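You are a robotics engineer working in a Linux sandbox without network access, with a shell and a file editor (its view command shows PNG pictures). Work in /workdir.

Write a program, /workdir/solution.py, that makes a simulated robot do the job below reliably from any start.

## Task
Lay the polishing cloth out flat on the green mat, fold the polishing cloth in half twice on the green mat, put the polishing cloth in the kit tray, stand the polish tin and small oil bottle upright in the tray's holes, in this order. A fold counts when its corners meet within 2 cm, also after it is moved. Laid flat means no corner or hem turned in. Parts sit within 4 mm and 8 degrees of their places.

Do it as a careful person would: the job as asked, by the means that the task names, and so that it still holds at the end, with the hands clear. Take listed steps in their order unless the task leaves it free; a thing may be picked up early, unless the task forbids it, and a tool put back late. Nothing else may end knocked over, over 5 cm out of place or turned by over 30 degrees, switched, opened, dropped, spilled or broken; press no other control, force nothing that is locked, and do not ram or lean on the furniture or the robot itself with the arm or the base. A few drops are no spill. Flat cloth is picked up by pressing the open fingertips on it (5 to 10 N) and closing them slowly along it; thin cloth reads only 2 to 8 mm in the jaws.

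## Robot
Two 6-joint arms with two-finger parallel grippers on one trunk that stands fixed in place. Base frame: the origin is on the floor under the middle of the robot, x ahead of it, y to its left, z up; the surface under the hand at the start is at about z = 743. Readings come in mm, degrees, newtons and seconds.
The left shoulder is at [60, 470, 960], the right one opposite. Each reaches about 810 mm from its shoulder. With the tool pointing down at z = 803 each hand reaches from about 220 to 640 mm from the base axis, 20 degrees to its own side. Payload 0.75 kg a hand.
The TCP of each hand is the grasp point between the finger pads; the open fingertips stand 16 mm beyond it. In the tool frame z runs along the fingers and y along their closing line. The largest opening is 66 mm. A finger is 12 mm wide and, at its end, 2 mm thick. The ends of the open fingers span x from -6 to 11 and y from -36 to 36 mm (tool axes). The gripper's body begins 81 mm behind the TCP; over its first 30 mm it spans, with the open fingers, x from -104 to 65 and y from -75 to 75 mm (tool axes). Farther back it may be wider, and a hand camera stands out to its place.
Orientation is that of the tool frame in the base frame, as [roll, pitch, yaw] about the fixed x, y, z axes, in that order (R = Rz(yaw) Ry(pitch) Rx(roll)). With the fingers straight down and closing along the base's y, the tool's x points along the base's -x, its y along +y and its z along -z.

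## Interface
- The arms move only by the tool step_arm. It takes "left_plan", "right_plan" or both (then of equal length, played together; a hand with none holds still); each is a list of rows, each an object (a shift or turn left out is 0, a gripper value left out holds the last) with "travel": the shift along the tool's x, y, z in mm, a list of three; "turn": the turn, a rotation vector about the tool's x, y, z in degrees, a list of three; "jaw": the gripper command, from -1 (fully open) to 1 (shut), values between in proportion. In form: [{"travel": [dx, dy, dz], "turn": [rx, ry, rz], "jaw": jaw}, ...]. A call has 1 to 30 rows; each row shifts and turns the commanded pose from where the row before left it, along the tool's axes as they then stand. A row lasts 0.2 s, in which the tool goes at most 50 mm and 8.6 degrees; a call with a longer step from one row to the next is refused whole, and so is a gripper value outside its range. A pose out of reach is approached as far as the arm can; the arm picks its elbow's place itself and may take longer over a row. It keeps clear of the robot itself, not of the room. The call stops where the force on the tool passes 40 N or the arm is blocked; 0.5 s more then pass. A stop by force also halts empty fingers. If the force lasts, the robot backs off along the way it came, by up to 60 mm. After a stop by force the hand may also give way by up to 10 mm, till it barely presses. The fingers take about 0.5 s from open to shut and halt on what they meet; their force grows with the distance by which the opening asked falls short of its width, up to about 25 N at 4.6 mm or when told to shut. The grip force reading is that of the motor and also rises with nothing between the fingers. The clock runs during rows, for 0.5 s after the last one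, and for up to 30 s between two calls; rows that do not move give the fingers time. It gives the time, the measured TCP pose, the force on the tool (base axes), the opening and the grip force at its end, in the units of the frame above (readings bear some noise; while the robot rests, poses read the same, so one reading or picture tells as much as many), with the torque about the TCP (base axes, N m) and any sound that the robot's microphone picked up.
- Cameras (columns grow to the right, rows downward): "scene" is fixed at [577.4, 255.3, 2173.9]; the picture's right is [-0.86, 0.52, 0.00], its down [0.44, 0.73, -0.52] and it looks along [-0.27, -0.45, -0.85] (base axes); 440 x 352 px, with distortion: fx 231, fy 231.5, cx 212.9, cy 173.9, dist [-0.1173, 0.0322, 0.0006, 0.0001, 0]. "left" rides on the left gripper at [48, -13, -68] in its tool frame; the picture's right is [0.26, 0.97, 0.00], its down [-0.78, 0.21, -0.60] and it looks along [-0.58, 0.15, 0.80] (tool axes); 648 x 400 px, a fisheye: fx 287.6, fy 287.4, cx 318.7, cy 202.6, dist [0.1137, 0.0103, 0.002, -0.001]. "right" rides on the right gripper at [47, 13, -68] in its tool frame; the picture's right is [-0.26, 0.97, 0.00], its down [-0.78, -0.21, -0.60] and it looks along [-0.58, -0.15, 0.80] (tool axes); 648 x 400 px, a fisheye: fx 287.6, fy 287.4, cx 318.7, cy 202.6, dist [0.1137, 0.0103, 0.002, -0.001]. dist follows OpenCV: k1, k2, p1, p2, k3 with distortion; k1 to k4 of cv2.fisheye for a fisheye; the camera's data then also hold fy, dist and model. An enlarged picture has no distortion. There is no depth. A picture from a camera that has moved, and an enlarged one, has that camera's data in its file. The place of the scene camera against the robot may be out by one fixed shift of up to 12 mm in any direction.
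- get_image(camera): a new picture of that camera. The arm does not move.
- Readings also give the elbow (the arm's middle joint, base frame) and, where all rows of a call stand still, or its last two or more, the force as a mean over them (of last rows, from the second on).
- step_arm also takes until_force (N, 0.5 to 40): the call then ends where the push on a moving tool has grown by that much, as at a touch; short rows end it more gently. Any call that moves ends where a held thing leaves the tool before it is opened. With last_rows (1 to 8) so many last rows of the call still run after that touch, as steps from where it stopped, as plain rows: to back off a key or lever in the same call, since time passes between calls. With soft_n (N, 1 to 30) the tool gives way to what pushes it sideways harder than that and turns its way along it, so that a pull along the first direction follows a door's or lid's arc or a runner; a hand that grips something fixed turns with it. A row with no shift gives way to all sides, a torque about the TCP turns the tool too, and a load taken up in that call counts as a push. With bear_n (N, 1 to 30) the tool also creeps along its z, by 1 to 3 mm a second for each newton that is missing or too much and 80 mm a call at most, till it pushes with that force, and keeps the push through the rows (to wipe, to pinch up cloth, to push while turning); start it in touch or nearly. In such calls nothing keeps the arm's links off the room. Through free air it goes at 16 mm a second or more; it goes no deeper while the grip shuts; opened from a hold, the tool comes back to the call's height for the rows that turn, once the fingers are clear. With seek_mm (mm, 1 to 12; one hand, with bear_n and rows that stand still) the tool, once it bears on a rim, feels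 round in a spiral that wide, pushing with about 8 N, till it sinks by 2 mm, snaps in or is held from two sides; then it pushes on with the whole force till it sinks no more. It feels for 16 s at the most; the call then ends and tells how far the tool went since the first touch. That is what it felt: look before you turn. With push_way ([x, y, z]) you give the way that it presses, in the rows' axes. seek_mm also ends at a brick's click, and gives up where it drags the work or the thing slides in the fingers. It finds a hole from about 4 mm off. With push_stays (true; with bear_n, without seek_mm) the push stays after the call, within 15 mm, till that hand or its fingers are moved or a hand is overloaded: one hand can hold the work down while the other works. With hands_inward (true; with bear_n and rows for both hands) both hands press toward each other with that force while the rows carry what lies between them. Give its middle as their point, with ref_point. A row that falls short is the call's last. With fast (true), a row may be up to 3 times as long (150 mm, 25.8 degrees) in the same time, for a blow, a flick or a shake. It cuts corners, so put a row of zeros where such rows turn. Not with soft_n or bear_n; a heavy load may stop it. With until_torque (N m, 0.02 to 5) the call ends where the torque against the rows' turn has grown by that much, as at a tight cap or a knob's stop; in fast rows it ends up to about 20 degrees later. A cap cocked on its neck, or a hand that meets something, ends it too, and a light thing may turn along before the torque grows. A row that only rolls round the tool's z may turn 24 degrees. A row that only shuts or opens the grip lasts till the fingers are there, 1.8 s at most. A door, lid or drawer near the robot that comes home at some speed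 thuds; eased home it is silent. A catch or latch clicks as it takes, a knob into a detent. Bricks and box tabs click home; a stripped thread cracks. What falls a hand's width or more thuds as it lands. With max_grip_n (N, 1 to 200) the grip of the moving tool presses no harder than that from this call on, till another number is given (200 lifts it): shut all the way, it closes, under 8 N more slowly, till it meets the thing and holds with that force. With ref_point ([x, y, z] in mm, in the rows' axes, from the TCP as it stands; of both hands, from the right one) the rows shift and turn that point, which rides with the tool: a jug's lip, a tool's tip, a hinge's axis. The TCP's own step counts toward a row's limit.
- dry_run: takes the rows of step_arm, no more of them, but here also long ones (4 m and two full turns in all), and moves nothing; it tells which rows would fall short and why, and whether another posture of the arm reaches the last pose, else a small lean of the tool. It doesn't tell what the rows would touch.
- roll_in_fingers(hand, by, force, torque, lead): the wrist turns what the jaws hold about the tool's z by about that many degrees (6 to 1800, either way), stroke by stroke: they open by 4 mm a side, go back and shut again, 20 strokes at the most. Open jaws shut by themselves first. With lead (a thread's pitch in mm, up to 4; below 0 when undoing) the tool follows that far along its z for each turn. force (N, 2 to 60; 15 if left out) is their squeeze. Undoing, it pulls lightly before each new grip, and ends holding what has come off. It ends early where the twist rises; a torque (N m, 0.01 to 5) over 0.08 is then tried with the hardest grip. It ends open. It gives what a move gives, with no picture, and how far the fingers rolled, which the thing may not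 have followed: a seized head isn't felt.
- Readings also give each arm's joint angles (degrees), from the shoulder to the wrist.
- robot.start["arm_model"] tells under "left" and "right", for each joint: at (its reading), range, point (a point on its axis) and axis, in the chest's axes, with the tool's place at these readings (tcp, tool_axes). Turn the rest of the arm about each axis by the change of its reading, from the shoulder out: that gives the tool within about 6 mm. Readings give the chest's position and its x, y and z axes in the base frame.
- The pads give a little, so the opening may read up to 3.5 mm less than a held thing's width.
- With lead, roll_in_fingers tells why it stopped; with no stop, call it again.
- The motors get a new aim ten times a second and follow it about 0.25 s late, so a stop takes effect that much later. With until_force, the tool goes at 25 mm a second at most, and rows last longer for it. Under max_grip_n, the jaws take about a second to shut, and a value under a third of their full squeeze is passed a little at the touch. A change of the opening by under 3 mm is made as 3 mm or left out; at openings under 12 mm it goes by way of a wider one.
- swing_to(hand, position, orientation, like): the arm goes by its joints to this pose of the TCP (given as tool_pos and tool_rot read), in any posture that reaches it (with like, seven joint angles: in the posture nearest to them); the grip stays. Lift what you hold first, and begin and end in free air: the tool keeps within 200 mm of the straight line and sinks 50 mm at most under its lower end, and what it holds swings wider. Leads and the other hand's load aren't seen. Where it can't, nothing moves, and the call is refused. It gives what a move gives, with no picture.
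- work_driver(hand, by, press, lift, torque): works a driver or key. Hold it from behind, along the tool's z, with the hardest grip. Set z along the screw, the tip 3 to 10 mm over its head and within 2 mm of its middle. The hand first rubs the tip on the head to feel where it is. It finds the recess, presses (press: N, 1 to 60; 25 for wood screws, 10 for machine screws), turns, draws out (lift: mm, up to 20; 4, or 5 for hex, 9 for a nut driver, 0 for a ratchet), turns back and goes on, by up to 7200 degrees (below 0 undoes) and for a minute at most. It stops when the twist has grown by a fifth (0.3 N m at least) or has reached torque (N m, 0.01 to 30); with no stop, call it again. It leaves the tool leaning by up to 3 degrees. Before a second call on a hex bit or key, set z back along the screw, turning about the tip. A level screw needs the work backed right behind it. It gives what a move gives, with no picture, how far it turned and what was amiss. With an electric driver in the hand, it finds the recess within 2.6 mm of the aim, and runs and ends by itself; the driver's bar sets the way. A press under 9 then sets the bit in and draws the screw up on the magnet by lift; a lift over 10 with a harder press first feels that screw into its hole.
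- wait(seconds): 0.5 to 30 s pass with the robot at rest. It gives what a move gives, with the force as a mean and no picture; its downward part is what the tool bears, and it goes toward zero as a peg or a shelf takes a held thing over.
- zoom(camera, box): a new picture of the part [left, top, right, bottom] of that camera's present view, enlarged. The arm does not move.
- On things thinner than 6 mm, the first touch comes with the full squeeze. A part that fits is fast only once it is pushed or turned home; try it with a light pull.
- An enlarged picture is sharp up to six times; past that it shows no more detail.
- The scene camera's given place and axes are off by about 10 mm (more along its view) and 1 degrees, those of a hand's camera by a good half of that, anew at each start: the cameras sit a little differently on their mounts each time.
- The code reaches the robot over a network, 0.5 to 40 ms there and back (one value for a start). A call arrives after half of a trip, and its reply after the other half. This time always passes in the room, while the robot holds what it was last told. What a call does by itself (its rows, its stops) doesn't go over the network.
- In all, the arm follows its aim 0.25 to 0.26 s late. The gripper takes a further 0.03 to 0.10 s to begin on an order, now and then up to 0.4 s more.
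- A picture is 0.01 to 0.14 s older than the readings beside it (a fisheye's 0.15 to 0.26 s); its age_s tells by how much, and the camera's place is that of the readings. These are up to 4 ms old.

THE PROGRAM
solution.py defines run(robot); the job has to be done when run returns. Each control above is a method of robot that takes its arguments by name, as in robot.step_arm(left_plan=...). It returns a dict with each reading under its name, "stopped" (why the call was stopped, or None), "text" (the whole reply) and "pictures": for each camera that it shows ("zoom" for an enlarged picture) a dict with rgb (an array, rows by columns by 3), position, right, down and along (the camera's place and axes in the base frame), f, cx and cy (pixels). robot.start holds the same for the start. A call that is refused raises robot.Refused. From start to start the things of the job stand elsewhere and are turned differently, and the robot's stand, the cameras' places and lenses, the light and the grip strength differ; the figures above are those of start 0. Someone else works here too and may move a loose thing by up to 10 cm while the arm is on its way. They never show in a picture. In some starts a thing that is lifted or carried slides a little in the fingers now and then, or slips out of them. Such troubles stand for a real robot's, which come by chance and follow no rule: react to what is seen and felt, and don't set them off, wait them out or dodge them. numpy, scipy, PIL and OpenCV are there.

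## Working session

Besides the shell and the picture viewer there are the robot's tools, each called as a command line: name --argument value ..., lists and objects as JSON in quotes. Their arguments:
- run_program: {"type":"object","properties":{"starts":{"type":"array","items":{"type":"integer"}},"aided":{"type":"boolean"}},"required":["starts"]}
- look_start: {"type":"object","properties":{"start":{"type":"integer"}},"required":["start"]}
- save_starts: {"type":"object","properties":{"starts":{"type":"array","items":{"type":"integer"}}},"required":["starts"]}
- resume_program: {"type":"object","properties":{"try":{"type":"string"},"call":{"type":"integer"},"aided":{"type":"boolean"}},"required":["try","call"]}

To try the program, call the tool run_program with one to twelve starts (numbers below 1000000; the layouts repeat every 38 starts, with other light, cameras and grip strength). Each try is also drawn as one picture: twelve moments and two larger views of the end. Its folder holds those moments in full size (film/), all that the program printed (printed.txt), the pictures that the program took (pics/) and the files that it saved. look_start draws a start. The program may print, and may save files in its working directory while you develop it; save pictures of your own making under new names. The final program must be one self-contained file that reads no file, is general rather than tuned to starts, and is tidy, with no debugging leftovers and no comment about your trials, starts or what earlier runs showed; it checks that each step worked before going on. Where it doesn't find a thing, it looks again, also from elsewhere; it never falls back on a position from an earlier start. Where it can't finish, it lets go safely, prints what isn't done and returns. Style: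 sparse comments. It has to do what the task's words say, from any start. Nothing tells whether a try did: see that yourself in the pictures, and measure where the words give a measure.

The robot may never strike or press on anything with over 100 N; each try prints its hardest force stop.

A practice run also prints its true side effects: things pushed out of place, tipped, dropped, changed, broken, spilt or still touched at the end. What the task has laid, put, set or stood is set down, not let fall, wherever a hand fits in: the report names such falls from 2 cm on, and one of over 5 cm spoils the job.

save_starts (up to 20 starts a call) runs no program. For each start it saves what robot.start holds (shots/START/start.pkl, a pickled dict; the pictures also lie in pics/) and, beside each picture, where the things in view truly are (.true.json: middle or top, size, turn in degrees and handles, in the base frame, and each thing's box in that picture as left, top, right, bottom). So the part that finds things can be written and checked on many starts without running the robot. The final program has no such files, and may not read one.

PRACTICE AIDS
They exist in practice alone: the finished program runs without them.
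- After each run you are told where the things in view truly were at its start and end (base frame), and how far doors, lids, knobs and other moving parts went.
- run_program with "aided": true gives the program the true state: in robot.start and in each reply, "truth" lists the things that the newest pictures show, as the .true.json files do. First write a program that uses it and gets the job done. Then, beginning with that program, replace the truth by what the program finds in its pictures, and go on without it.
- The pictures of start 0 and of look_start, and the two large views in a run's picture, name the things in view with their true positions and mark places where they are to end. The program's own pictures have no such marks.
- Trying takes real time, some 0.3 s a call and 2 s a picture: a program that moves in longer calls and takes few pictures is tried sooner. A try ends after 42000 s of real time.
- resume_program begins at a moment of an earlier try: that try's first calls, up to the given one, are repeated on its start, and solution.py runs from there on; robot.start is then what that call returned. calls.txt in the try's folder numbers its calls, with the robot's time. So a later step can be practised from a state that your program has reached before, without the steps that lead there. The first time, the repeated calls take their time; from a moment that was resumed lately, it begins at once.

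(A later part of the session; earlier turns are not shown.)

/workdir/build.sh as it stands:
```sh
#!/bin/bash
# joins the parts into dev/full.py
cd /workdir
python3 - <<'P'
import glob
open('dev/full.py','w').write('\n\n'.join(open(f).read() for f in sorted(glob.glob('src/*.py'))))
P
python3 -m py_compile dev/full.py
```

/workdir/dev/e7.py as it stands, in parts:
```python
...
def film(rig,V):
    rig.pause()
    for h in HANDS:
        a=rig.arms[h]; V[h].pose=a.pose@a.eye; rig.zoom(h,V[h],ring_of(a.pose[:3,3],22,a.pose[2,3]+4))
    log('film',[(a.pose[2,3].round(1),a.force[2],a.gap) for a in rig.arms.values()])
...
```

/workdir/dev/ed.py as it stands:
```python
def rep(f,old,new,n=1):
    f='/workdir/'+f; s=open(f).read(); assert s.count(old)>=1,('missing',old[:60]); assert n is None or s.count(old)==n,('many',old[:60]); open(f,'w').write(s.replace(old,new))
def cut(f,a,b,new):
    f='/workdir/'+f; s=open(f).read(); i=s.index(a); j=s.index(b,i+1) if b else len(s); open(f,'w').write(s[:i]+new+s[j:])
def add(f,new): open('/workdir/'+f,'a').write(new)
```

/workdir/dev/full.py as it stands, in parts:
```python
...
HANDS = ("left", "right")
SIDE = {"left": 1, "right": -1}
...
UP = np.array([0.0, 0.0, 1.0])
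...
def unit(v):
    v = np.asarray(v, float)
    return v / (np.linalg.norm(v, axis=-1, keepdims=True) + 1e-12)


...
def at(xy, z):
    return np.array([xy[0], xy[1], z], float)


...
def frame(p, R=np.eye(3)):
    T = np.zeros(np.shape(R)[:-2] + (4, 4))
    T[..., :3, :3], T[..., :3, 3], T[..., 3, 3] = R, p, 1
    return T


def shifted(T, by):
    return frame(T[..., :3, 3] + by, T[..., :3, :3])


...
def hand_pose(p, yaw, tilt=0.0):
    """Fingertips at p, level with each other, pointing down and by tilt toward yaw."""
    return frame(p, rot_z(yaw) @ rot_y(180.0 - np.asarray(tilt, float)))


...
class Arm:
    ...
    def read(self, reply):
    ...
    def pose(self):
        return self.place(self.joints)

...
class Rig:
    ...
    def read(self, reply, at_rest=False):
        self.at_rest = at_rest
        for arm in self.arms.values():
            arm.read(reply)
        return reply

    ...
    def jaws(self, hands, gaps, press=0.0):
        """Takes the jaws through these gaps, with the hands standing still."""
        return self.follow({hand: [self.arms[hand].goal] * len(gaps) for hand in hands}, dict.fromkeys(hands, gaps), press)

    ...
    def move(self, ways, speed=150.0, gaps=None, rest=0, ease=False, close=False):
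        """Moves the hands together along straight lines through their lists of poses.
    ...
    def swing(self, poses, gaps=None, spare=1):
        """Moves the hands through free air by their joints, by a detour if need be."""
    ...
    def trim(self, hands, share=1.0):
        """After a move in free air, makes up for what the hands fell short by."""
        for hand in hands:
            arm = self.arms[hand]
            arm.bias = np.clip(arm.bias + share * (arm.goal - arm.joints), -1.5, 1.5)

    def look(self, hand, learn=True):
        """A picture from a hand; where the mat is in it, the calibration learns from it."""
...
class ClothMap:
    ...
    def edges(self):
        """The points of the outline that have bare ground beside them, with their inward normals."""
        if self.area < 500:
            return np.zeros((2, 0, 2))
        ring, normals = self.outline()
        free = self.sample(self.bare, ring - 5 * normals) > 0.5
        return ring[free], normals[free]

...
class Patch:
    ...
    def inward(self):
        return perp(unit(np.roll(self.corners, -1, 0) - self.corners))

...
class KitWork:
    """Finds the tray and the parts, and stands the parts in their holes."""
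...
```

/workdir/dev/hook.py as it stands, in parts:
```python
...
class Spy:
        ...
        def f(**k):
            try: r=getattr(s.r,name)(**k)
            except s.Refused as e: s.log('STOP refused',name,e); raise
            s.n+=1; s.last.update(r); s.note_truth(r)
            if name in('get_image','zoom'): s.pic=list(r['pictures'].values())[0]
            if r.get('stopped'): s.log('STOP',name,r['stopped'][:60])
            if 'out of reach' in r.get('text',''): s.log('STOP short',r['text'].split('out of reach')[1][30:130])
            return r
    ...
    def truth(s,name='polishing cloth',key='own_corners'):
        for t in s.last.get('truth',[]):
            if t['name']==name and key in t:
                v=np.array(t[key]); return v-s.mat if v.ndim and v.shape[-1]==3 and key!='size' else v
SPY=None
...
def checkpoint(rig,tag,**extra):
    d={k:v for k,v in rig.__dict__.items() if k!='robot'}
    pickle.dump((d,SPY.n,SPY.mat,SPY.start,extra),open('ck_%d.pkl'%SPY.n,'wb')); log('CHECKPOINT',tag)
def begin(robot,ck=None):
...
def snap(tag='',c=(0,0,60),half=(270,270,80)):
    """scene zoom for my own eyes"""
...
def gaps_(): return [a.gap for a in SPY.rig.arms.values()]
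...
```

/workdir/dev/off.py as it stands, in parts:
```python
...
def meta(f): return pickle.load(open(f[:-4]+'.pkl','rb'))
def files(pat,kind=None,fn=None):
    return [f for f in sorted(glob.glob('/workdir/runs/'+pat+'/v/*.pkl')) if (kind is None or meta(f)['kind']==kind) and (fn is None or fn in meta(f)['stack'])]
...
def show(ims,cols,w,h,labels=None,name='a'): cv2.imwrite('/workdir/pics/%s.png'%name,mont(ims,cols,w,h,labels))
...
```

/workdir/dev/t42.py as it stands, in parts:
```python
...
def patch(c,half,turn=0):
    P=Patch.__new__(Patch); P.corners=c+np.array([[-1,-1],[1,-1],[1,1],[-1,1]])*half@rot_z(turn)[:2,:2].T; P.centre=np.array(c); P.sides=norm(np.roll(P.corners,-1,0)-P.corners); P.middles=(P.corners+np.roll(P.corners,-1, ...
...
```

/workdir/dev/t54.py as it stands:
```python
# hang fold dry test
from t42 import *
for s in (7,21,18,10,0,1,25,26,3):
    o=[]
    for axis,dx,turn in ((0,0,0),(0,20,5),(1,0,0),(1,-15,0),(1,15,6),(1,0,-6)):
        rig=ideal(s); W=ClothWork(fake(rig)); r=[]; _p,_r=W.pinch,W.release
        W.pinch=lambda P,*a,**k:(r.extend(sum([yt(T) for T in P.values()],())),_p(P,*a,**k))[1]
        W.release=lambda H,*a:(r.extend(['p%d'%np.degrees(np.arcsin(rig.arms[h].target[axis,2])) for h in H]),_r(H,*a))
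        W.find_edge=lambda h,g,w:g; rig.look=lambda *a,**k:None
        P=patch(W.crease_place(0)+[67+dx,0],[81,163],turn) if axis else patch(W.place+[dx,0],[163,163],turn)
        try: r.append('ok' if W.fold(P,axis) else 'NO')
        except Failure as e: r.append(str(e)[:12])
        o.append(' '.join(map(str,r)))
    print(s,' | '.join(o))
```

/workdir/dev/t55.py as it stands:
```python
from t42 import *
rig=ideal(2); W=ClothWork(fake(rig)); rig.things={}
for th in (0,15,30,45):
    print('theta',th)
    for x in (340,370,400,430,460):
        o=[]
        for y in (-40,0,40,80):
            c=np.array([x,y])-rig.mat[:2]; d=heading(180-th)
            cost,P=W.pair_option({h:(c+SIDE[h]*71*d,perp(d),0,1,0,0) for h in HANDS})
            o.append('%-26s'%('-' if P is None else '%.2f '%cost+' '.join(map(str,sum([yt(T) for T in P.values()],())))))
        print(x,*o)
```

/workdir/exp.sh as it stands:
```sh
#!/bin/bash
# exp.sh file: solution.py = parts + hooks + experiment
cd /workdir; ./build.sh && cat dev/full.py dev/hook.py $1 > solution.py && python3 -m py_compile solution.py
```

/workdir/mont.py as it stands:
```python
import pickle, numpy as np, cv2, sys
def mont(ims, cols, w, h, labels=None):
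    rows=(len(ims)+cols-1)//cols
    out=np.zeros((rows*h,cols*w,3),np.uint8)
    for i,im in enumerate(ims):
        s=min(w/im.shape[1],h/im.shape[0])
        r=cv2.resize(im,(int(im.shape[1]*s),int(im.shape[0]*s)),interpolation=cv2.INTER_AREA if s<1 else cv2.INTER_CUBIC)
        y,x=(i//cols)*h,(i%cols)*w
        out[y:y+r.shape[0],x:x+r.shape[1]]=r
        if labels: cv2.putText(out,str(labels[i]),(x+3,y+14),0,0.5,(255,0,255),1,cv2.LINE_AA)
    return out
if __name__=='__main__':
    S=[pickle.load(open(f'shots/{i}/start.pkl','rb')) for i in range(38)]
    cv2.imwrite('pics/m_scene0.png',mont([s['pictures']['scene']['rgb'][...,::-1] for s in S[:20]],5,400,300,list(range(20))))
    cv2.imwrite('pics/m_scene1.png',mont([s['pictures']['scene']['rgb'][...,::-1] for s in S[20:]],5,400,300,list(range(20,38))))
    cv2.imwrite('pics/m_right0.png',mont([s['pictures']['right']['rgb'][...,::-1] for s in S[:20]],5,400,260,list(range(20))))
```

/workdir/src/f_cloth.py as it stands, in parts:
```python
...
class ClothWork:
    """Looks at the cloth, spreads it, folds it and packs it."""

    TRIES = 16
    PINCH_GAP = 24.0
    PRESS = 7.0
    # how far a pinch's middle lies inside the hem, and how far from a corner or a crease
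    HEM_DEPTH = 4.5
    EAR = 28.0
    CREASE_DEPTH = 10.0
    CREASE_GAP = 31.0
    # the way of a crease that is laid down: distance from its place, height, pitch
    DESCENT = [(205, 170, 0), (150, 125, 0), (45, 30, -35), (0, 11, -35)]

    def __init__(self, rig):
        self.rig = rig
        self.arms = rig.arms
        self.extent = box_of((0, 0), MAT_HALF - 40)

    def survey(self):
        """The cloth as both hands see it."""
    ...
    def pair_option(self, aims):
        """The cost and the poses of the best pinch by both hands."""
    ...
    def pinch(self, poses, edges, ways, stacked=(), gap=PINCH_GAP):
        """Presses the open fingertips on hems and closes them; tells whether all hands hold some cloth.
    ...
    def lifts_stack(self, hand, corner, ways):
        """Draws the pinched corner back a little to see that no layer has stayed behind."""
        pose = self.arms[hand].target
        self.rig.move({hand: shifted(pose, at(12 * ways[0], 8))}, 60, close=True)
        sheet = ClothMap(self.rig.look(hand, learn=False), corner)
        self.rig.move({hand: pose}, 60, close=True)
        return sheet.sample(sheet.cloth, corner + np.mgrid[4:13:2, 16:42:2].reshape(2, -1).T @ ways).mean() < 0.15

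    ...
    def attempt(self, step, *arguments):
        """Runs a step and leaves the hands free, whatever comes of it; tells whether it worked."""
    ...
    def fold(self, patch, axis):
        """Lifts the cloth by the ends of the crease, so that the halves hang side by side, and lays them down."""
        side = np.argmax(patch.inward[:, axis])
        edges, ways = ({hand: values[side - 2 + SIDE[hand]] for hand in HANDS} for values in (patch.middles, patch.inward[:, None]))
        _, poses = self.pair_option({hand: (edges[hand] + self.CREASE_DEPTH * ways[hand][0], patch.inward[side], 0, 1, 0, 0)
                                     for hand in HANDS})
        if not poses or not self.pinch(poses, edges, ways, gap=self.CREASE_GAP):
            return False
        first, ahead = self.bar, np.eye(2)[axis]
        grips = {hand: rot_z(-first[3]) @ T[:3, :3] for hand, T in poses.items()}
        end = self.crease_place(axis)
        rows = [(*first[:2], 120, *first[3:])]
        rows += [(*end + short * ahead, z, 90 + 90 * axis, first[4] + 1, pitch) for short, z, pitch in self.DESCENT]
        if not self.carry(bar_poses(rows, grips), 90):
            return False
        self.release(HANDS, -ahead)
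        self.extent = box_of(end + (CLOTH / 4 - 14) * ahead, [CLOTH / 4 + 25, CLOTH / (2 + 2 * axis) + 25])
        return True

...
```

View /workdir/pics/a.png

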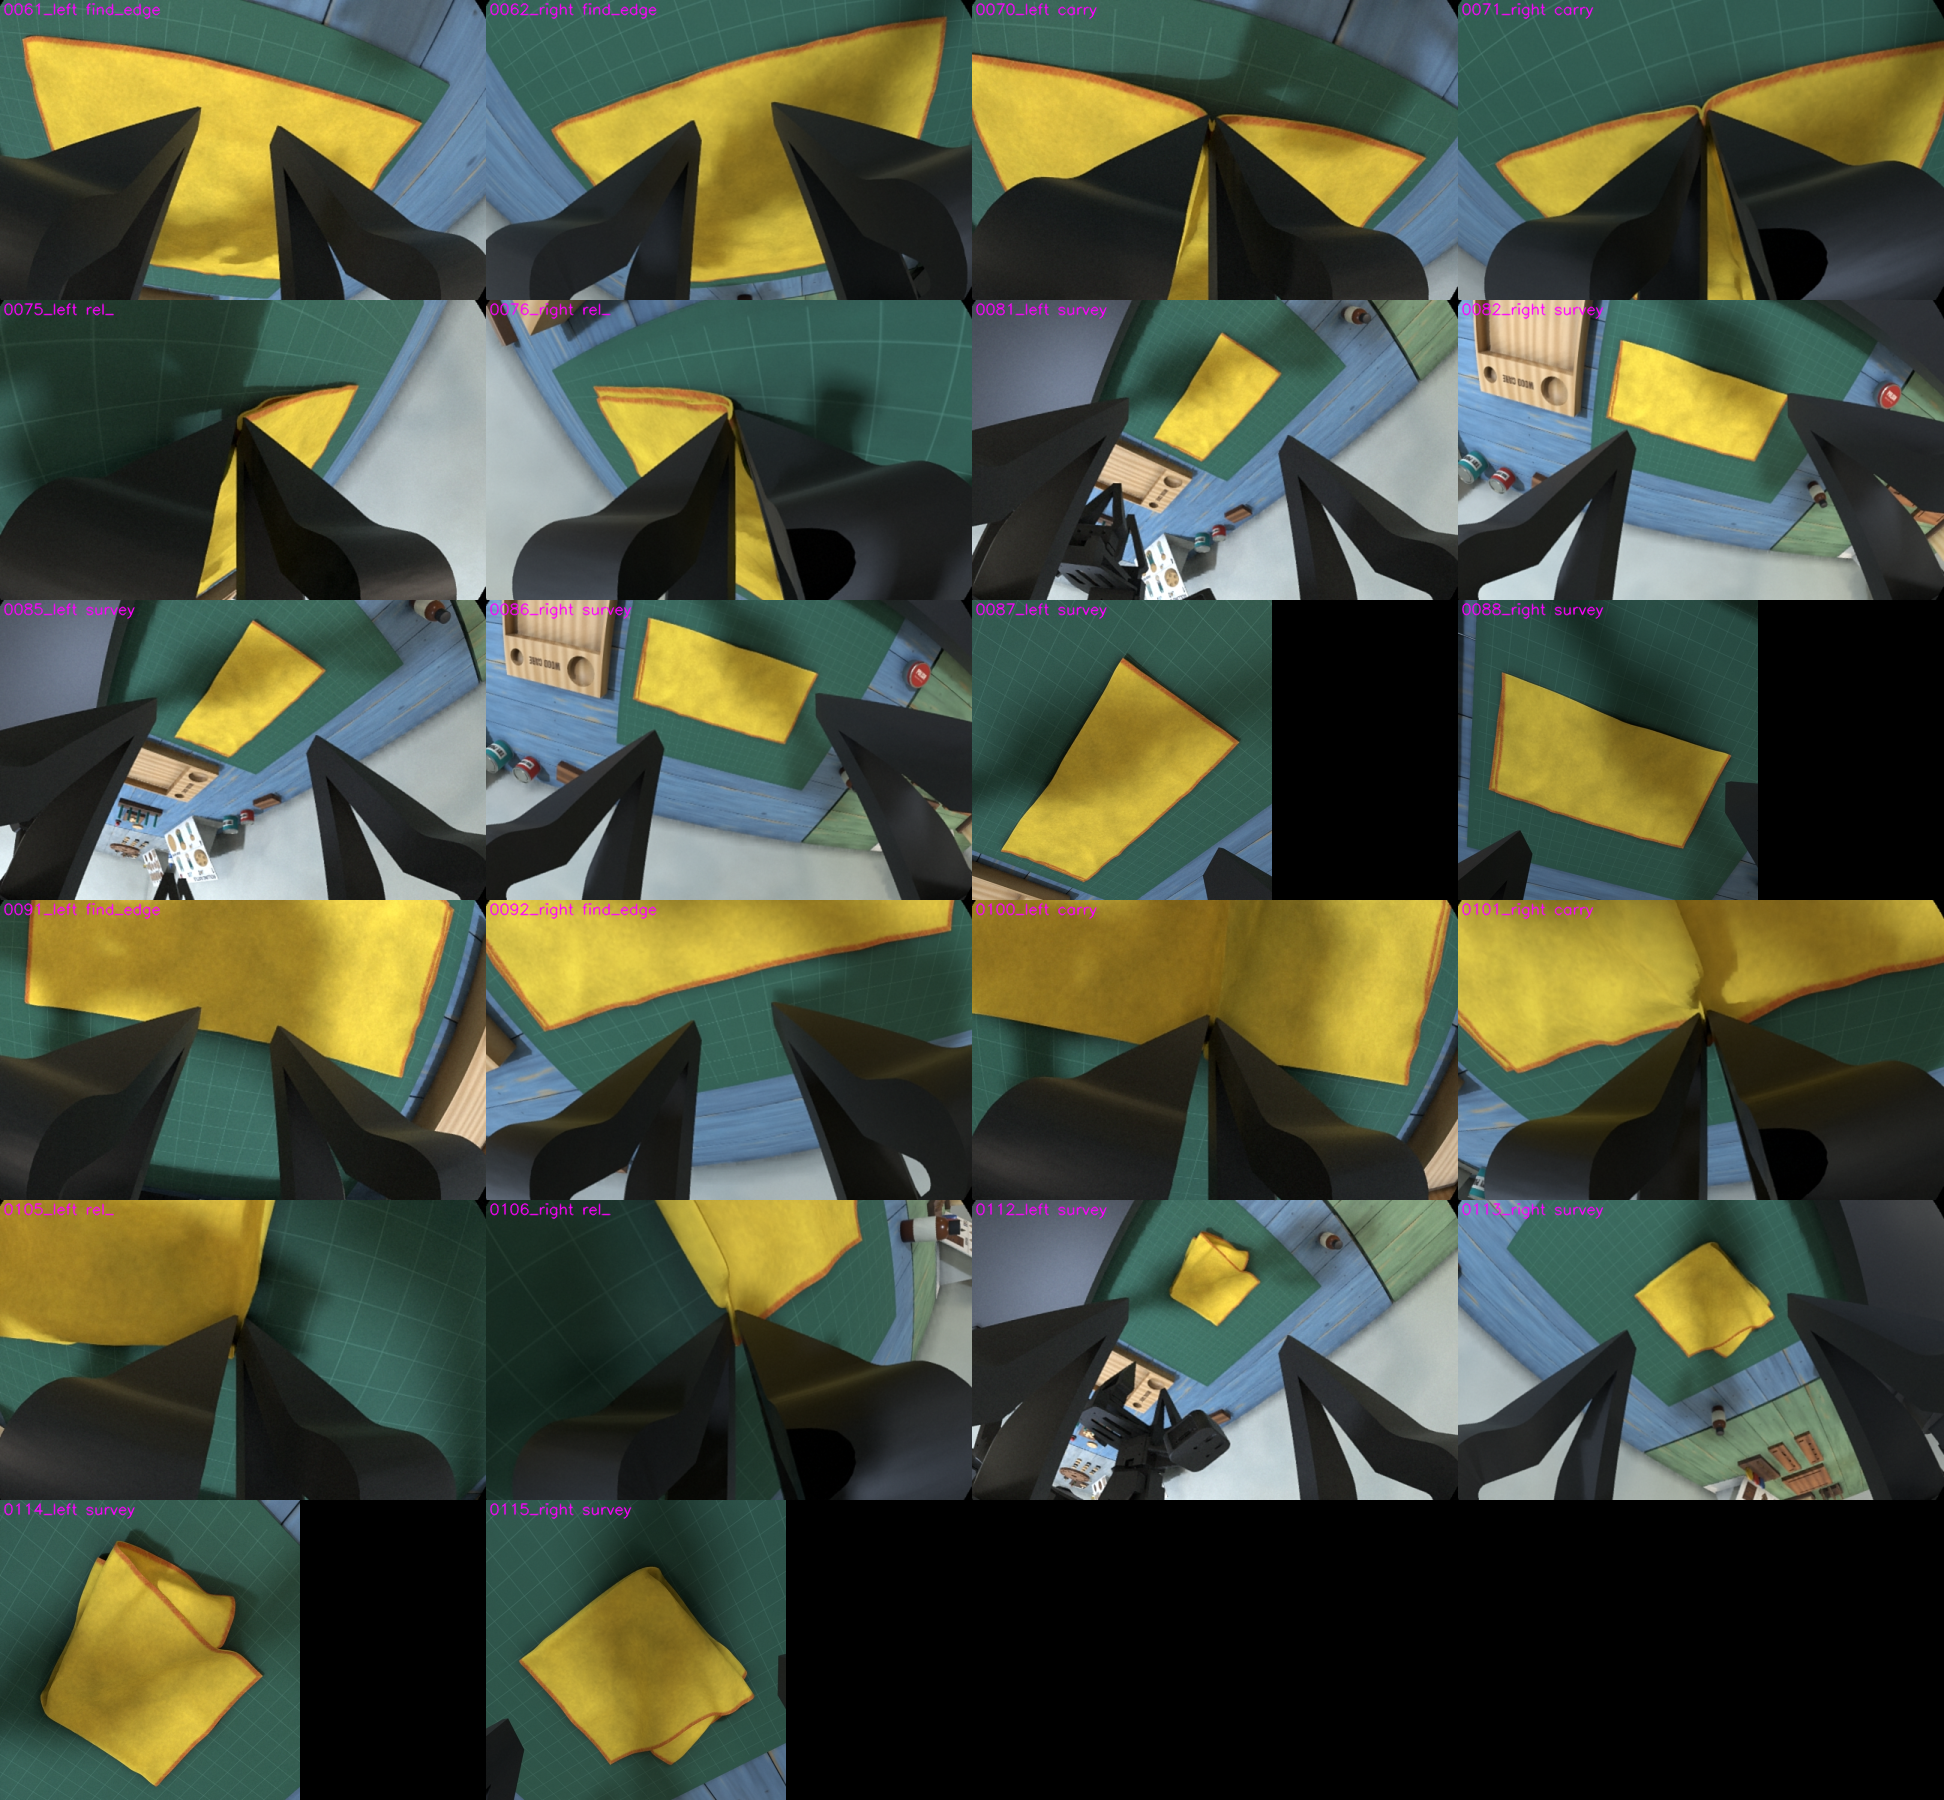

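```bash
cd /workdir/dev; tail -2 ../runs/041_start10/calls.txt | cut -c1-150; python3 - <<'E'
from ed import *
rep('src/f_cloth.py','''        _, poses = self.pair_option({hand: (edges[hand] + self.CREASE_DEPTH * ways[hand][0], patch.inward[side], 0, 1, 0, 0)
                                     for hand in HANDS})
        if not poses or not self.pinch(poses, edges, ways, gap=self.CREASE_GAP):
''','''        aims = {hand: (edges[hand] + self.CREASE_DEPTH * ways[hand][0], patch.inward[side], 0, 1, 0, 0) for hand in HANDS}
        stacked = ["right"] * axis
        for hand in stacked:
            aims[hand] = (edges[hand] + ways[hand][0], ways[hand][0], 0, 8, 0, self.STACK_ROLL)
        _, poses = self.pair_option(aims)
        if not poses or not self.pinch(poses, edges, ways, stacked, self.CREASE_GAP):
''')
rep('src/f_cloth.py','    CREASE_GAP = 31.0\n','    CREASE_GAP = 31.0\n    STACK_ROLL = 4.0\n')
rep('src/f_cloth.py','''corner + np.mgrid[4:13:2, 16:42:2].reshape(2, -1).T @ ways).mean()''','''corner + np.mgrid[4:13:2, 10:26:2].reshape(2, -1).T @ [ways[0], unit(pose[:2, 0])]).mean()''')
E
sed -i "s/-- *//" /dev/null; python3 - <<'E'
s=open('/workdir/dev/t54.py').read().replace("W.find_edge=","W.lifts_stack=lambda *a:True; W.find_edge=").replace("(0,0,0),(0,20,5),",""); open('/workdir/dev/t54.py','w').write(s)
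E
cat > e21.py <<'E'
@guarded
def run(robot):
    rig=begin(robot,'041_start10/ck_88.pkl'); W=ClothWork(rig); K=KitWork(rig); K.tray=frame([-40,-385,0]); P=SPY.extra['P']
    if W.attempt(W.fold,P,1):
        P=W.survey(); checkpoint(rig,'packet',P=P)
E
cd ..; ./build.sh; ./exp.sh dev/e21.py; cd dev; python3 t54.py; cat > t56.py <<'E'
# t56.py RUN cols w h [regex on stack]  all views
from off import *
import re
F=[f for f in files(sys.argv[1]) if len(sys.argv)<6 or re.search(sys.argv[5],meta(f)['kind']+' '+' '.join(meta(f)['stack'][-2:])+' '+meta(f)['hand'])]
show([cv2.imread(f[:-4]+'.png') for f in F],*map(int,sys.argv[2:5]),[f.split('/')[-3][9:]+'/'+os.path.basename(f)[:-4]+' '+meta(f)['stack'][-1] for f in F]); print(len(F))
E
```

```text
114 173.2 s zoom
115 173.4 s zoom
7 180 12 89 12 p10 p47 ok | 180 6 89 7 p6 p46 ok | 6 29 94 24 p13 p41 ok | 174 6 83 7 p6 p46 ok
21 180 12 89 12 p10 p47 ok | 180 6 89 7 p6 p46 ok | 6 29 94 24 p13 p41 ok | 174 6 83 7 p6 p46 ok
18 180 12 88 18 p5 p47 ok | 180 12 89 12 p5 p47 ok | NO | 174 12 83 12 p5 p47 ok
10 180 12 89 12 p10 p47 ok | 180 6 89 7 p6 p46 ok | 6 29 94 24 p13 p41 ok | 174 6 83 7 p6 p46 ok
0 180 12 89 12 p10 p47 ok | 180 6 89 7 p6 p46 ok | 6 29 94 24 p13 p41 ok | 174 6 83 7 p6 p46 ok
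1 180 12 89 12 p10 p47 ok | 180 6 89 7 p6 p46 ok | 6 29 94 24 p13 p41 ok | 174 6 83 7 p6 p46 ok
25 180 12 89 12 p10 p47 ok | 180 6 89 7 p6 p46 ok | 6 29 94 24 p13 p41 ok | 174 6 83 7 p6 p46 ok
26 180 12 89 12 p10 p36 ok | 180 6 89 7 p6 p36 ok | 6 29 94 24 p13 p36 ok | 174 6 83 7 p6 p36 ok
3 180 12 89 12 p10 p36 ok | 180 6 89 7 p6 p36 ok | 6 29 94 24 p13 p36 ok | 174 6 83 7 p6 p36 oksed: couldn't edit /dev/null: not a regular file
```

resume_program --try "041_start10" --call 88 --aided true

```text
start 10: the program ran to its end; ended at 214 s after 70 calls; force stops 0; side effects: none; picture: runs/042_start10/film.png
truly, at the start (base frame, mm): polishing cloth middle [373.0, -40.0, 757.0], its own corners [[345.0, 59.0, 753.0], [378.0, -47.0, 744.0], [452.0, -190.0, 747.0], [308.0, 12.0, 744.0]], 27% lying open; green mat top [393.0, -19.0, 743.0], turned -90.0 degrees; kit tray top [314.0, -404.0, 745.0], turned -90.0 degrees; polish tin middle [247.0, 307.0, 754.0], turned 86.0 degrees; small oil bottle middle [528.0, 299.0, 777.0], turned 171.0 degrees; kit tray middle [353.0, -404.0, 755.0], turned -90.0 degrees
truly, at the end (base frame, mm): polishing cloth middle [419.0, -48.0, 747.0], its own corners [[498.0, 109.0, 747.0], [475.0, -204.0, 747.0], [474.0, -215.0, 744.0], [497.0, 101.0, 744.0]], 47% lying open; green mat top [393.0, -19.0, 743.0], turned -90.0 degrees; kit tray top [314.0, -404.0, 745.0], turned -90.0 degrees; polish tin middle [247.0, 307.0, 754.0], turned 86.0 degrees; small oil bottle middle [528.0, 299.0, 777.0], turned 171.0 degrees; kit tray middle [353.0, -404.0, 755.0], turned -90.0 degrees; teal dowel middle [340.0, -749.0, 783.0], turned -90.0 degrees; teal dowel middle [378.0, -749.0, 783.0], turned -90.0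 degrees; teal dowel middle [302.0, -749.0, 783.0], turned -90.0 degrees; teal dowel middle [416.0, -749.0, 783.0], turned -90.0 degrees; teal dowel middle [454.0, -749.0, 783.0], turned -90.0 degrees
```

```bash
cd /workdir/dev; python3 sp.py '042*'; grep -E 'jaws|find_edge|pinch' ../runs/042_start10/log.txt | cut -c1-220; python3 t56.py '042*' 4 405 250 'zoom|lifts|rel_'
```

```text
10: lifts_stackFAIL lifts_stackFAIL lifts_stackFAIL lifts_stackFAIL p11[2.9 39.6] foldFAIL t204
[92 t137 r6] find_edge ('left', array([-2.6, -0. ]))
[93 t137 r7] find_edge ('right', array([-1.,  0.]))
[96 t141 r17] jaws [('l', array([-0.7,  0.7, -1.6]), array([ 1., -1., 10.]), 31.0), ('r', array([ 0.9, -1.7,  1.6]), array([ 2.,  1., 14.]), 30.6)]
[98 t145 r33] jaws [('l', array([ 0.6, -0.2, -1.4]), array([ 3., -8.,  4.]), 3.1), ('r', array([ 2.4, -2. ,  2.7]), array([ 6.,  4., -2.]), 1.6)]
[105 t152 r145] jaws [('r', array([-0.4,  0.8,  0.6]), array([ 2.,  1., -0.]), 30.6)]
[108 t154 r170] find_edge ('right', array([-3. ,  0.1]))
[111 t158 r210] jaws [('r', array([1.6, 0.9, 2.6]), array([-11.,  -9.,  14.]), 31.8)]
[113 t163 r279] jaws [('r', array([ 3.2, -1.8,  2.7]), array([ 2.,  0., -2.]), 1.6)]
[120 t170 r382] jaws [('r', array([ 1.7, -1.6, -0.3]), array([ 0.,  0., -0.]), 31.6)]
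[123 t172 r410] find_edge ('right', array([ 0.2, -0. ]))
[126 t176 r453] jaws [('r', array([-0.1, -2.1,  1.5]), array([-10., -10.,  19.]), 33.8)]
[128 t180 r515] jaws [('r', array([ 0.9, -1.4,  2.4]), array([4., 1., 1.]), 1.6)]
[135 t186 r578] jaws [('r', array([-1.6, -1. , -3.3]), array([1., 1., 0.]), 34.6)]
[138 t189 r597] find_edge ('right', array([-3.1,  0.1]))
[141 t192 r629] jaws [('r', array([1.3, 0.8, 2.1]), array([-5., -5., 15.]), 39.1)]
[143 t197 r653] jaws [('r', array([2.4, 3.1, 3.8]), array([ 9.,  6., -4.]), 1.6)]
[150 t203 r687] jaws [('r', array([2.8, 4. , 4.7]), array([-9., -7.,  2.]), 39.6)]
[151 t204 r693] pinch (False, [2.9, 39.6], [('l', [-29, -43, 2], 179, 17), ('r', [117, -36, 2], 87, 18)], 'W11')
5
```

View /workdir/pics/a.png

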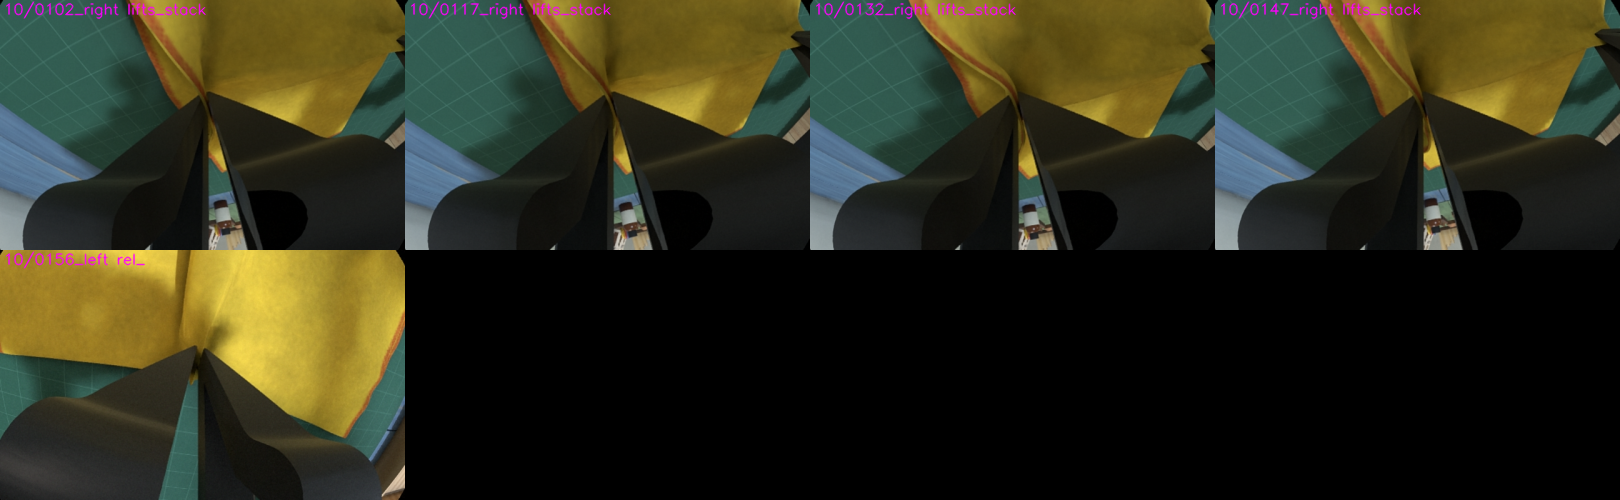

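```bash
cd /workdir/dev; cat > e22.py <<'E'
def ridge(rig,poses,gap,press,n=12):
    rig.swing({h:shifted(T,50*UP) for h,T in poses.items()},dict.fromkeys(poses,gap))
    rig.move({h:shifted(T,16*UP) for h,T in poses.items()},70,rest=1,close=True); rig.trim(poses)
    rig.move(poses,30,close=True)
    rig.jaws(poses,[gap]*2,[press/2,press]); F=[rig.arms[h].force[2] for h in poses]; z=[(rig.arms[h].pose-poses[h])[2,3] for h in poses]
    rig.jaws(poses,gap*(1-(np.arange(1,n+1)/n)[1::2].repeat(2)),press)
    rig.jaws(poses,[0,0,0],[press,press,0])
    rig.move({h:shifted(T,8*UP) for h,T in poses.items()},40,close=True); g=gaps_()
    rig.jaws(poses,[14,gap]); rig.move({h:shifted(T,50*UP) for h,T in poses.items()},90,close=True)
    return g,np.round(F),np.round(z,1)
@guarded
def run(robot):
    rig=begin(robot,'041_start10/ck_88.pkl'); W=ClothWork(rig); P=SPY.extra['P']; c=P.centre
    spots=[(60,125),(0,125),(60,80),(0,80),(30,105),(-30,105),(55,135),(10,135)]
    for (dx,dy),(press,tilt,gap,n) in zip(spots,[(13,0,31,12),(13,20,31,12),(20,0,31,12),(20,20,31,12),(3,0,31,12),(7,30,31,12),(7,0,46,12),(7,15,31,4)]):
        poses={h:hand_pose(at(c+[dx,SIDE[h]*dy],1+6*np.sin(np.radians(tilt))),0,tilt) for h in HANDS}
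        try: print(press,tilt,gap,n,*ridge(rig,poses,gap,press,n))
        except Failure as e: print(e)
    W.survey()
E
cd ..; ./exp.sh dev/e22.py
```

```text
(no output)
```

resume_program --try "041_start10" --call 88 --aided true

```text
start 10: the program ran to its end; ended at 302 s after 88 calls; force stops 0; side effects: none; picture: runs/043_start10/film.png
truly, at the start (base frame, mm): polishing cloth middle [373.0, -40.0, 757.0], its own corners [[345.0, 59.0, 753.0], [378.0, -47.0, 744.0], [452.0, -190.0, 747.0], [308.0, 12.0, 744.0]], 27% lying open; green mat top [393.0, -19.0, 743.0], turned -90.0 degrees; kit tray top [314.0, -404.0, 745.0], turned -90.0 degrees; polish tin middle [247.0, 307.0, 754.0], turned 86.0 degrees; small oil bottle middle [528.0, 299.0, 777.0], turned 171.0 degrees; kit tray middle [353.0, -404.0, 755.0], turned -90.0 degrees
truly, at the end (base frame, mm): polishing cloth middle [437.0, -69.0, 747.0], its own corners [[513.0, 86.0, 747.0], [501.0, -226.0, 744.0], [512.0, -220.0, 752.0], [506.0, 87.0, 744.0]], 46% lying open; green mat top [393.0, -19.0, 743.0], turned -90.0 degrees; kit tray top [314.0, -404.0, 745.0], turned -90.0 degrees; polish tin middle [247.0, 307.0, 754.0], turned 86.0 degrees; small oil bottle middle [528.0, 299.0, 777.0], turned 171.0 degrees; kit tray middle [353.0, -404.0, 755.0], turned -90.0 degrees
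13 0 31 12 [0.0, 2.2] [16. 22.] [-0.6  0.9]
13 20 31 12 [2.9, 2.9] [20. 24.] [-0.   1.5]
20 0 31 12 [0.0, 3.4] [ 1. 27.] [94.3  0.9]
20 20 31 12 [2.5, 2.4] [26. 29.] [0.  1.2]
3 0 31 12 [1.8, 2.4] [ 7. 11.] [-0.4  1. ]
7 30 31 12 [2.5, 2.9] [11. 14.] [0.9 2.3]
7 0 46 12 [3.3, 4.5] [10. 15.] [-0.9  0.7]
7 15 31 4 [1.9, 2.1] [12. 14.] [0.2 2.1]
```

```bash
cd /workdir/dev; python3 - <<'E'
from ed import *
rep('src/f_cloth.py','''        aims = {hand: (edges[hand] + self.CREASE_DEPTH * ways[hand][0], patch.inward[side], 0, 1, 0, 0) for hand in HANDS}
        stacked = ["right"] * axis
        for hand in stacked:
            aims[hand] = (edges[hand] + ways[hand][0], ways[hand][0], 0, 8, 0, self.STACK_ROLL)
        _, poses = self.pair_option(aims)
        if not poses or not self.pinch(poses, edges, ways, stacked, self.CREASE_GAP):
''','''        _, poses = self.pair_option({hand: (edges[hand] + self.CREASE_DEPTH * ways[hand][0], patch.inward[side], 0, 1, 0, 0)
                                     for hand in HANDS})
        if not poses or not self.pinch(poses, edges, ways, gap=self.CREASE_GAP):
''')
E
cat > e21.py <<'E'
@guarded
def run(robot):
    rig=begin(robot,'041_start10/ck_88.pkl'); W=ClothWork(rig); K=KitWork(rig); K.tray=frame([-40,-385,0]); P=SPY.extra['P']
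    W.CREASE_GAP=44; W.PRESS=10; W.CREASE_DEPTH=12
    _c=W.carry
    def carry(ways,*a):
        _c({h:shifted(rig.arms[h].target,40*UP) for h in ways},60)
        for h in ways: rig.look(h,False)
        snap('',(*P.centre,30),(160,200,50))
        return _c(ways,*a)
    W.carry=carry
    if W.attempt(W.fold,P,1):
        P=W.survey(); checkpoint(rig,'packet',P=P)
E
cd ..; ./build.sh; ./exp.sh dev/e21.py; cd dev; sed -i 's/(0,15,30,45)/(45,60,75)/; s/(340,370,400,430,460)/(370,410,450,490)/' t55.py; python3 t55.py
```

```text
theta 45
370 0.34 -45 24 -45 6          0.34 -45 24 -45 6          0.36 -45 18 -45 17         -                         
410 0.33 -45 24 -45 6          0.34 -45 24 -45 6          -                          -                         
450 0.33 -45 24 -45 6          -                          -                          -                         
490 -                          -                          -                          -                         
theta 60
370 0.41 -60 24 -60 6          0.42 -60 24 -60 6          0.45 -60 18 -60 17         0.46 -60 18 -60 17        
410 0.40 -60 24 -60 6          0.41 -60 24 -60 6          0.42 -60 24 -60 6          -                         
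450 0.40 -60 24 -60 6          0.40 -60 24 -60 6          -                          -                         
490 0.39 -60 24 -60 6          -                          -                          -                         
theta 75
370 0.61 -75 24 -75 6          0.64 -75 24 -75 6          0.66 -75 24 -75 6          0.69 -75 24 -75 6         
410 0.59 -75 24 -75 6          0.61 -75 24 -75 6          0.63 -75 24 -75 6          0.67 -75 18 -75 17        
450 0.57 -75 24 -75 6          0.59 -75 24 -75 6          0.63 -75 18 -75 17         0.73 -75 24 105 29        
490 0.56 -75 24 -75 6          0.59 -75 18 -75 17         0.80 -75 18 105 36         -                         
```

resume_program --try "041_start10" --call 88 --aided true

```text
start 10: the program ran to its end; ended at 174 s after 29 calls; force stops 0; side effects: none; picture: runs/044_start10/film.png
truly, at the start (base frame, mm): polishing cloth middle [373.0, -40.0, 757.0], its own corners [[345.0, 59.0, 753.0], [378.0, -47.0, 744.0], [452.0, -190.0, 747.0], [308.0, 12.0, 744.0]], 27% lying open; green mat top [393.0, -19.0, 743.0], turned -90.0 degrees; kit tray top [314.0, -404.0, 745.0], turned -90.0 degrees; polish tin middle [247.0, 307.0, 754.0], turned 86.0 degrees; small oil bottle middle [528.0, 299.0, 777.0], turned 171.0 degrees; kit tray middle [353.0, -404.0, 755.0], turned -90.0 degrees
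truly, at the end (base frame, mm): polishing cloth middle [402.0, 42.0, 747.0], its own corners [[472.0, 126.0, 753.0], [483.0, 109.0, 744.0], [471.0, 135.0, 744.0], [457.0, 136.0, 750.0]], 27% lying open; green mat top [393.0, -19.0, 743.0], turned -90.0 degrees; kit tray top [314.0, -404.0, 745.0], turned -90.0 degrees; polish tin middle [247.0, 307.0, 754.0], turned 86.0 degrees; small oil bottle middle [528.0, 299.0, 777.0], turned 171.0 degrees
```

```bash
cd /workdir/dev; R=$(ls ../runs | tail -1); echo $R; python3 sp.py $R; python3 - <<E
from off import *
F=[f[:-4]+'.png' for f in files('$R') if meta(f)['kind']=='zoom' or meta(f)['stack'][-1] in('carry','rel_')]+glob.glob('/workdir/runs/$R/s/*.png'); show([cv2.imread(f) for f in F],4,405,280,[os.path.basename(f)[:-4] for f in F])
E
```

```text
044_start10
10: p11[6.5 7.3] fold <117 [168 185 173 160] b [9 2 13 5] r9 s18 a0.27 [2 100 100 7]  MIS 37> t173
```

View /workdir/pics/a.png

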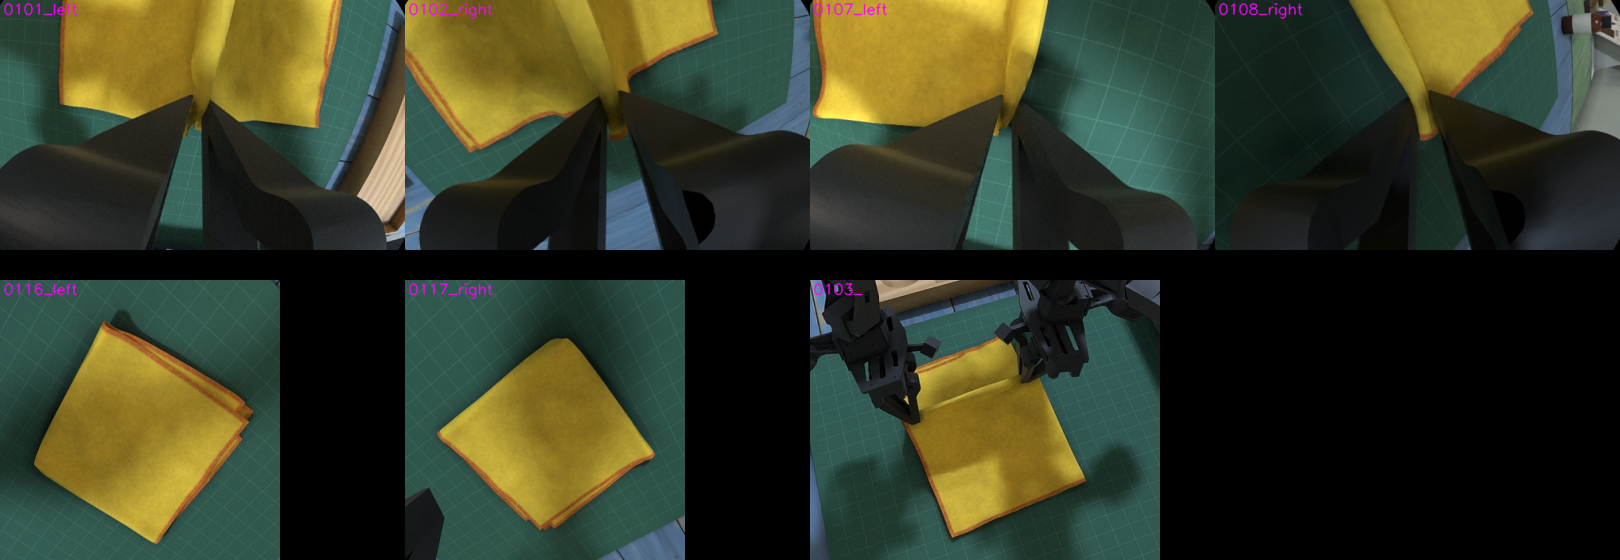

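```bash
cd /workdir/dev; cat >> hook.py <<'E'
import glob
def run_no(): return max(int(os.path.basename(d)[:3]) for d in glob.glob('/workdir/runs/[0-9]*') if os.path.exists(d+'/film.png'))+1
E
cat > e23.py <<'E'
@guarded
def run(robot):
    rig=begin(robot,'041_start10/ck_88.pkl'); W=ClothWork(rig); P=SPY.extra['P']
    W.CREASE_GAP,W.PRESS,W.CREASE_DEPTH=v=[(31,16,10),(36,10,10),(44,3,10),(44,20,10),(60,7,10),(22,20,6)][run_no()-45]
    C=[]; _f=W.find_edge
    def fe(*a): r=_f(*a); C.append(SPY.truth()); return r
    W.find_edge=fe
    def carry(ways,*a):
        for h in ways: rig.look(h,False)
        print(v,gaps_(),(SPY.truth()-C[0])[:,:2].tolist())
    W.carry=carry
    W.fold(P,1)
E
cd ..; ./exp.sh dev/e23.py
```

```text
(no output)
```

resume_program --try "041_start10" --call 88 --aided true

```text
start 10: the program ran to its end; ended at 149 s after 15 calls; force stops 0; side effects: care cloth is still touched; picture: runs/045_start10/film.png
truly, at the start (base frame, mm): polishing cloth middle [373.0, -40.0, 757.0], its own corners [[345.0, 59.0, 753.0], [378.0, -47.0, 744.0], [452.0, -190.0, 747.0], [308.0, 12.0, 744.0]], 27% lying open; green mat top [393.0, -19.0, 743.0], turned -90.0 degrees; kit tray top [314.0, -404.0, 745.0], turned -90.0 degrees; polish tin middle [247.0, 307.0, 754.0], turned 86.0 degrees; small oil bottle middle [528.0, 299.0, 777.0], turned 171.0 degrees; kit tray middle [353.0, -404.0, 755.0], turned -90.0 degrees
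truly, at the end (base frame, mm): polishing cloth middle [429.0, -62.0, 748.0], its own corners [[509.0, 85.0, 749.0], [508.0, -200.0, 747.0], [508.0, -212.0, 744.0], [498.0, 90.0, 745.0]], 46% lying open; green mat top [393.0, -19.0, 743.0], turned -90.0 degrees; kit tray top [314.0, -404.0, 745.0], turned -90.0 degrees; polish tin middle [247.0, 307.0, 754.0], turned 86.0 degrees; small oil bottle middle [528.0, 299.0, 777.0], turned 171.0 degrees; kit tray middle [353.0, -404.0, 755.0], turned -90.0 degrees; teak offcut middle [768.0, -379.0, 751.0], turned -102.0 degrees
(31, 16, 10) [3.1, 2.2] [[5.0, -21.0], [5.0, 19.0], [5.0, 17.0], [-5.0, -7.0]]
```

resume_program --try "041_start10" --call 88 --aided true

```text
start 10: the program ran to its end; ended at 148 s after 13 calls; force stops 0; side effects: care cloth is still touched; picture: runs/046_start10/film.png
truly, at the start (base frame, mm): polishing cloth middle [373.0, -40.0, 757.0], its own corners [[345.0, 59.0, 753.0], [378.0, -47.0, 744.0], [452.0, -190.0, 747.0], [308.0, 12.0, 744.0]], 27% lying open; green mat top [393.0, -19.0, 743.0], turned -90.0 degrees; kit tray top [314.0, -404.0, 745.0], turned -90.0 degrees; polish tin middle [247.0, 307.0, 754.0], turned 86.0 degrees; small oil bottle middle [528.0, 299.0, 777.0], turned 171.0 degrees; kit tray middle [353.0, -404.0, 755.0], turned -90.0 degrees
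truly, at the end (base frame, mm): polishing cloth middle [430.0, -59.0, 748.0], its own corners [[503.0, 92.0, 748.0], [514.0, -193.0, 747.0], [514.0, -205.0, 744.0], [501.0, 86.0, 744.0]], 46% lying open; green mat top [393.0, -19.0, 743.0], turned -90.0 degrees; kit tray top [314.0, -404.0, 745.0], turned -90.0 degrees; polish tin middle [247.0, 307.0, 754.0], turned 86.0 degrees; small oil bottle middle [528.0, 299.0, 777.0], turned 171.0 degrees; kit tray middle [353.0, -404.0, 755.0], turned -90.0 degrees; teak offcut middle [768.0, -379.0, 751.0], turned -102.0 degrees
(36, 10, 10) [3.1, 2.1] [[-1.0, -14.0], [11.0, 26.0], [11.0, 24.0], [-2.0, -11.0]]
```

resume_program --try "041_start10" --call 88 --aided true

```text
start 10: the program ran to its end; ended at 161 s after 13 calls; force stops 0; side effects: care cloth is still touched; picture: runs/047_start10/film.png
truly, at the start (base frame, mm): polishing cloth middle [373.0, -40.0, 757.0], its own corners [[345.0, 59.0, 753.0], [378.0, -47.0, 744.0], [452.0, -190.0, 747.0], [308.0, 12.0, 744.0]], 27% lying open; green mat top [393.0, -19.0, 743.0], turned -90.0 degrees; kit tray top [314.0, -404.0, 745.0], turned -90.0 degrees; polish tin middle [247.0, 307.0, 754.0], turned 86.0 degrees; small oil bottle middle [528.0, 299.0, 777.0], turned 171.0 degrees; kit tray middle [353.0, -404.0, 755.0], turned -90.0 degrees
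truly, at the end (base frame, mm): polishing cloth middle [430.0, -62.0, 749.0], its own corners [[498.0, 91.0, 747.0], [514.0, -195.0, 747.0], [514.0, -209.0, 744.0], [497.0, 84.0, 744.0]], 46% lying open; green mat top [393.0, -19.0, 743.0], turned -90.0 degrees; kit tray top [314.0, -404.0, 745.0], turned -90.0 degrees; polish tin middle [247.0, 307.0, 754.0], turned 86.0 degrees; small oil bottle middle [528.0, 299.0, 777.0], turned 171.0 degrees; kit tray middle [353.0, -404.0, 755.0], turned -90.0 degrees; teak offcut middle [768.0, -379.0, 751.0], turned -102.0 degrees
(44, 3, 10) [8.2, 8.2] [[-6.0, -15.0], [11.0, 24.0], [11.0, 20.0], [-6.0, -13.0]]
```

resume_program --try "041_start10" --call 88 --aided true

```text
start 10: the program ran to its end; ended at 147 s after 15 calls; force stops 0; side effects: care cloth is still touched; picture: runs/048_start10/film.png
truly, at the start (base frame, mm): polishing cloth middle [373.0, -40.0, 757.0], its own corners [[345.0, 59.0, 753.0], [378.0, -47.0, 744.0], [452.0, -190.0, 747.0], [308.0, 12.0, 744.0]], 27% lying open; green mat top [393.0, -19.0, 743.0], turned -90.0 degrees; kit tray top [314.0, -404.0, 745.0], turned -90.0 degrees; polish tin middle [247.0, 307.0, 754.0], turned 86.0 degrees; small oil bottle middle [528.0, 299.0, 777.0], turned 171.0 degrees; kit tray middle [353.0, -404.0, 755.0], turned -90.0 degrees
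truly, at the end (base frame, mm): polishing cloth middle [428.0, -62.0, 748.0], its own corners [[495.0, 91.0, 747.0], [512.0, -195.0, 747.0], [512.0, -207.0, 744.0], [495.0, 83.0, 744.0]], 45% lying open; green mat top [393.0, -19.0, 743.0], turned -90.0 degrees; kit tray top [314.0, -404.0, 745.0], turned -90.0 degrees; polish tin middle [247.0, 307.0, 754.0], turned 86.0 degrees; small oil bottle middle [528.0, 299.0, 777.0], turned 171.0 degrees; kit tray middle [353.0, -404.0, 755.0], turned -90.0 degrees; teak offcut middle [768.0, -379.0, 751.0], turned -102.0 degrees
(44, 20, 10) [6.6, 7.6] [[-9.0, -15.0], [9.0, 24.0], [9.0, 22.0], [-8.0, -14.0]]
```

resume_program --try "041_start10" --call 88 --aided true

```text
start 10: the program ran to its end; ended at 152 s after 13 calls; force stops 0; side effects: care cloth is still touched; picture: runs/049_start10/film.png
truly, at the start (base frame, mm): polishing cloth middle [373.0, -40.0, 757.0], its own corners [[345.0, 59.0, 753.0], [378.0, -47.0, 744.0], [452.0, -190.0, 747.0], [308.0, 12.0, 744.0]], 27% lying open; green mat top [393.0, -19.0, 743.0], turned -90.0 degrees; kit tray top [314.0, -404.0, 745.0], turned -90.0 degrees; polish tin middle [247.0, 307.0, 754.0], turned 86.0 degrees; small oil bottle middle [528.0, 299.0, 777.0], turned 171.0 degrees; kit tray middle [353.0, -404.0, 755.0], turned -90.0 degrees
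truly, at the end (base frame, mm): polishing cloth middle [429.0, -59.0, 751.0], its own corners [[504.0, 80.0, 748.0], [506.0, -186.0, 747.0], [506.0, -198.0, 744.0], [502.0, 74.0, 744.0]], 42% lying open; green mat top [393.0, -19.0, 743.0], turned -90.0 degrees; kit tray top [314.0, -404.0, 745.0], turned -90.0 degrees; polish tin middle [247.0, 307.0, 754.0], turned 86.0 degrees; small oil bottle middle [528.0, 299.0, 777.0], turned 171.0 degrees; kit tray middle [353.0, -404.0, 755.0], turned -90.0 degrees; teak offcut middle [768.0, -379.0, 751.0], turned -102.0 degrees
(60, 7, 10) [3.4, 4.8] [[0.0, -26.0], [3.0, 33.0], [3.0, 31.0], [-1.0, -23.0]]
```

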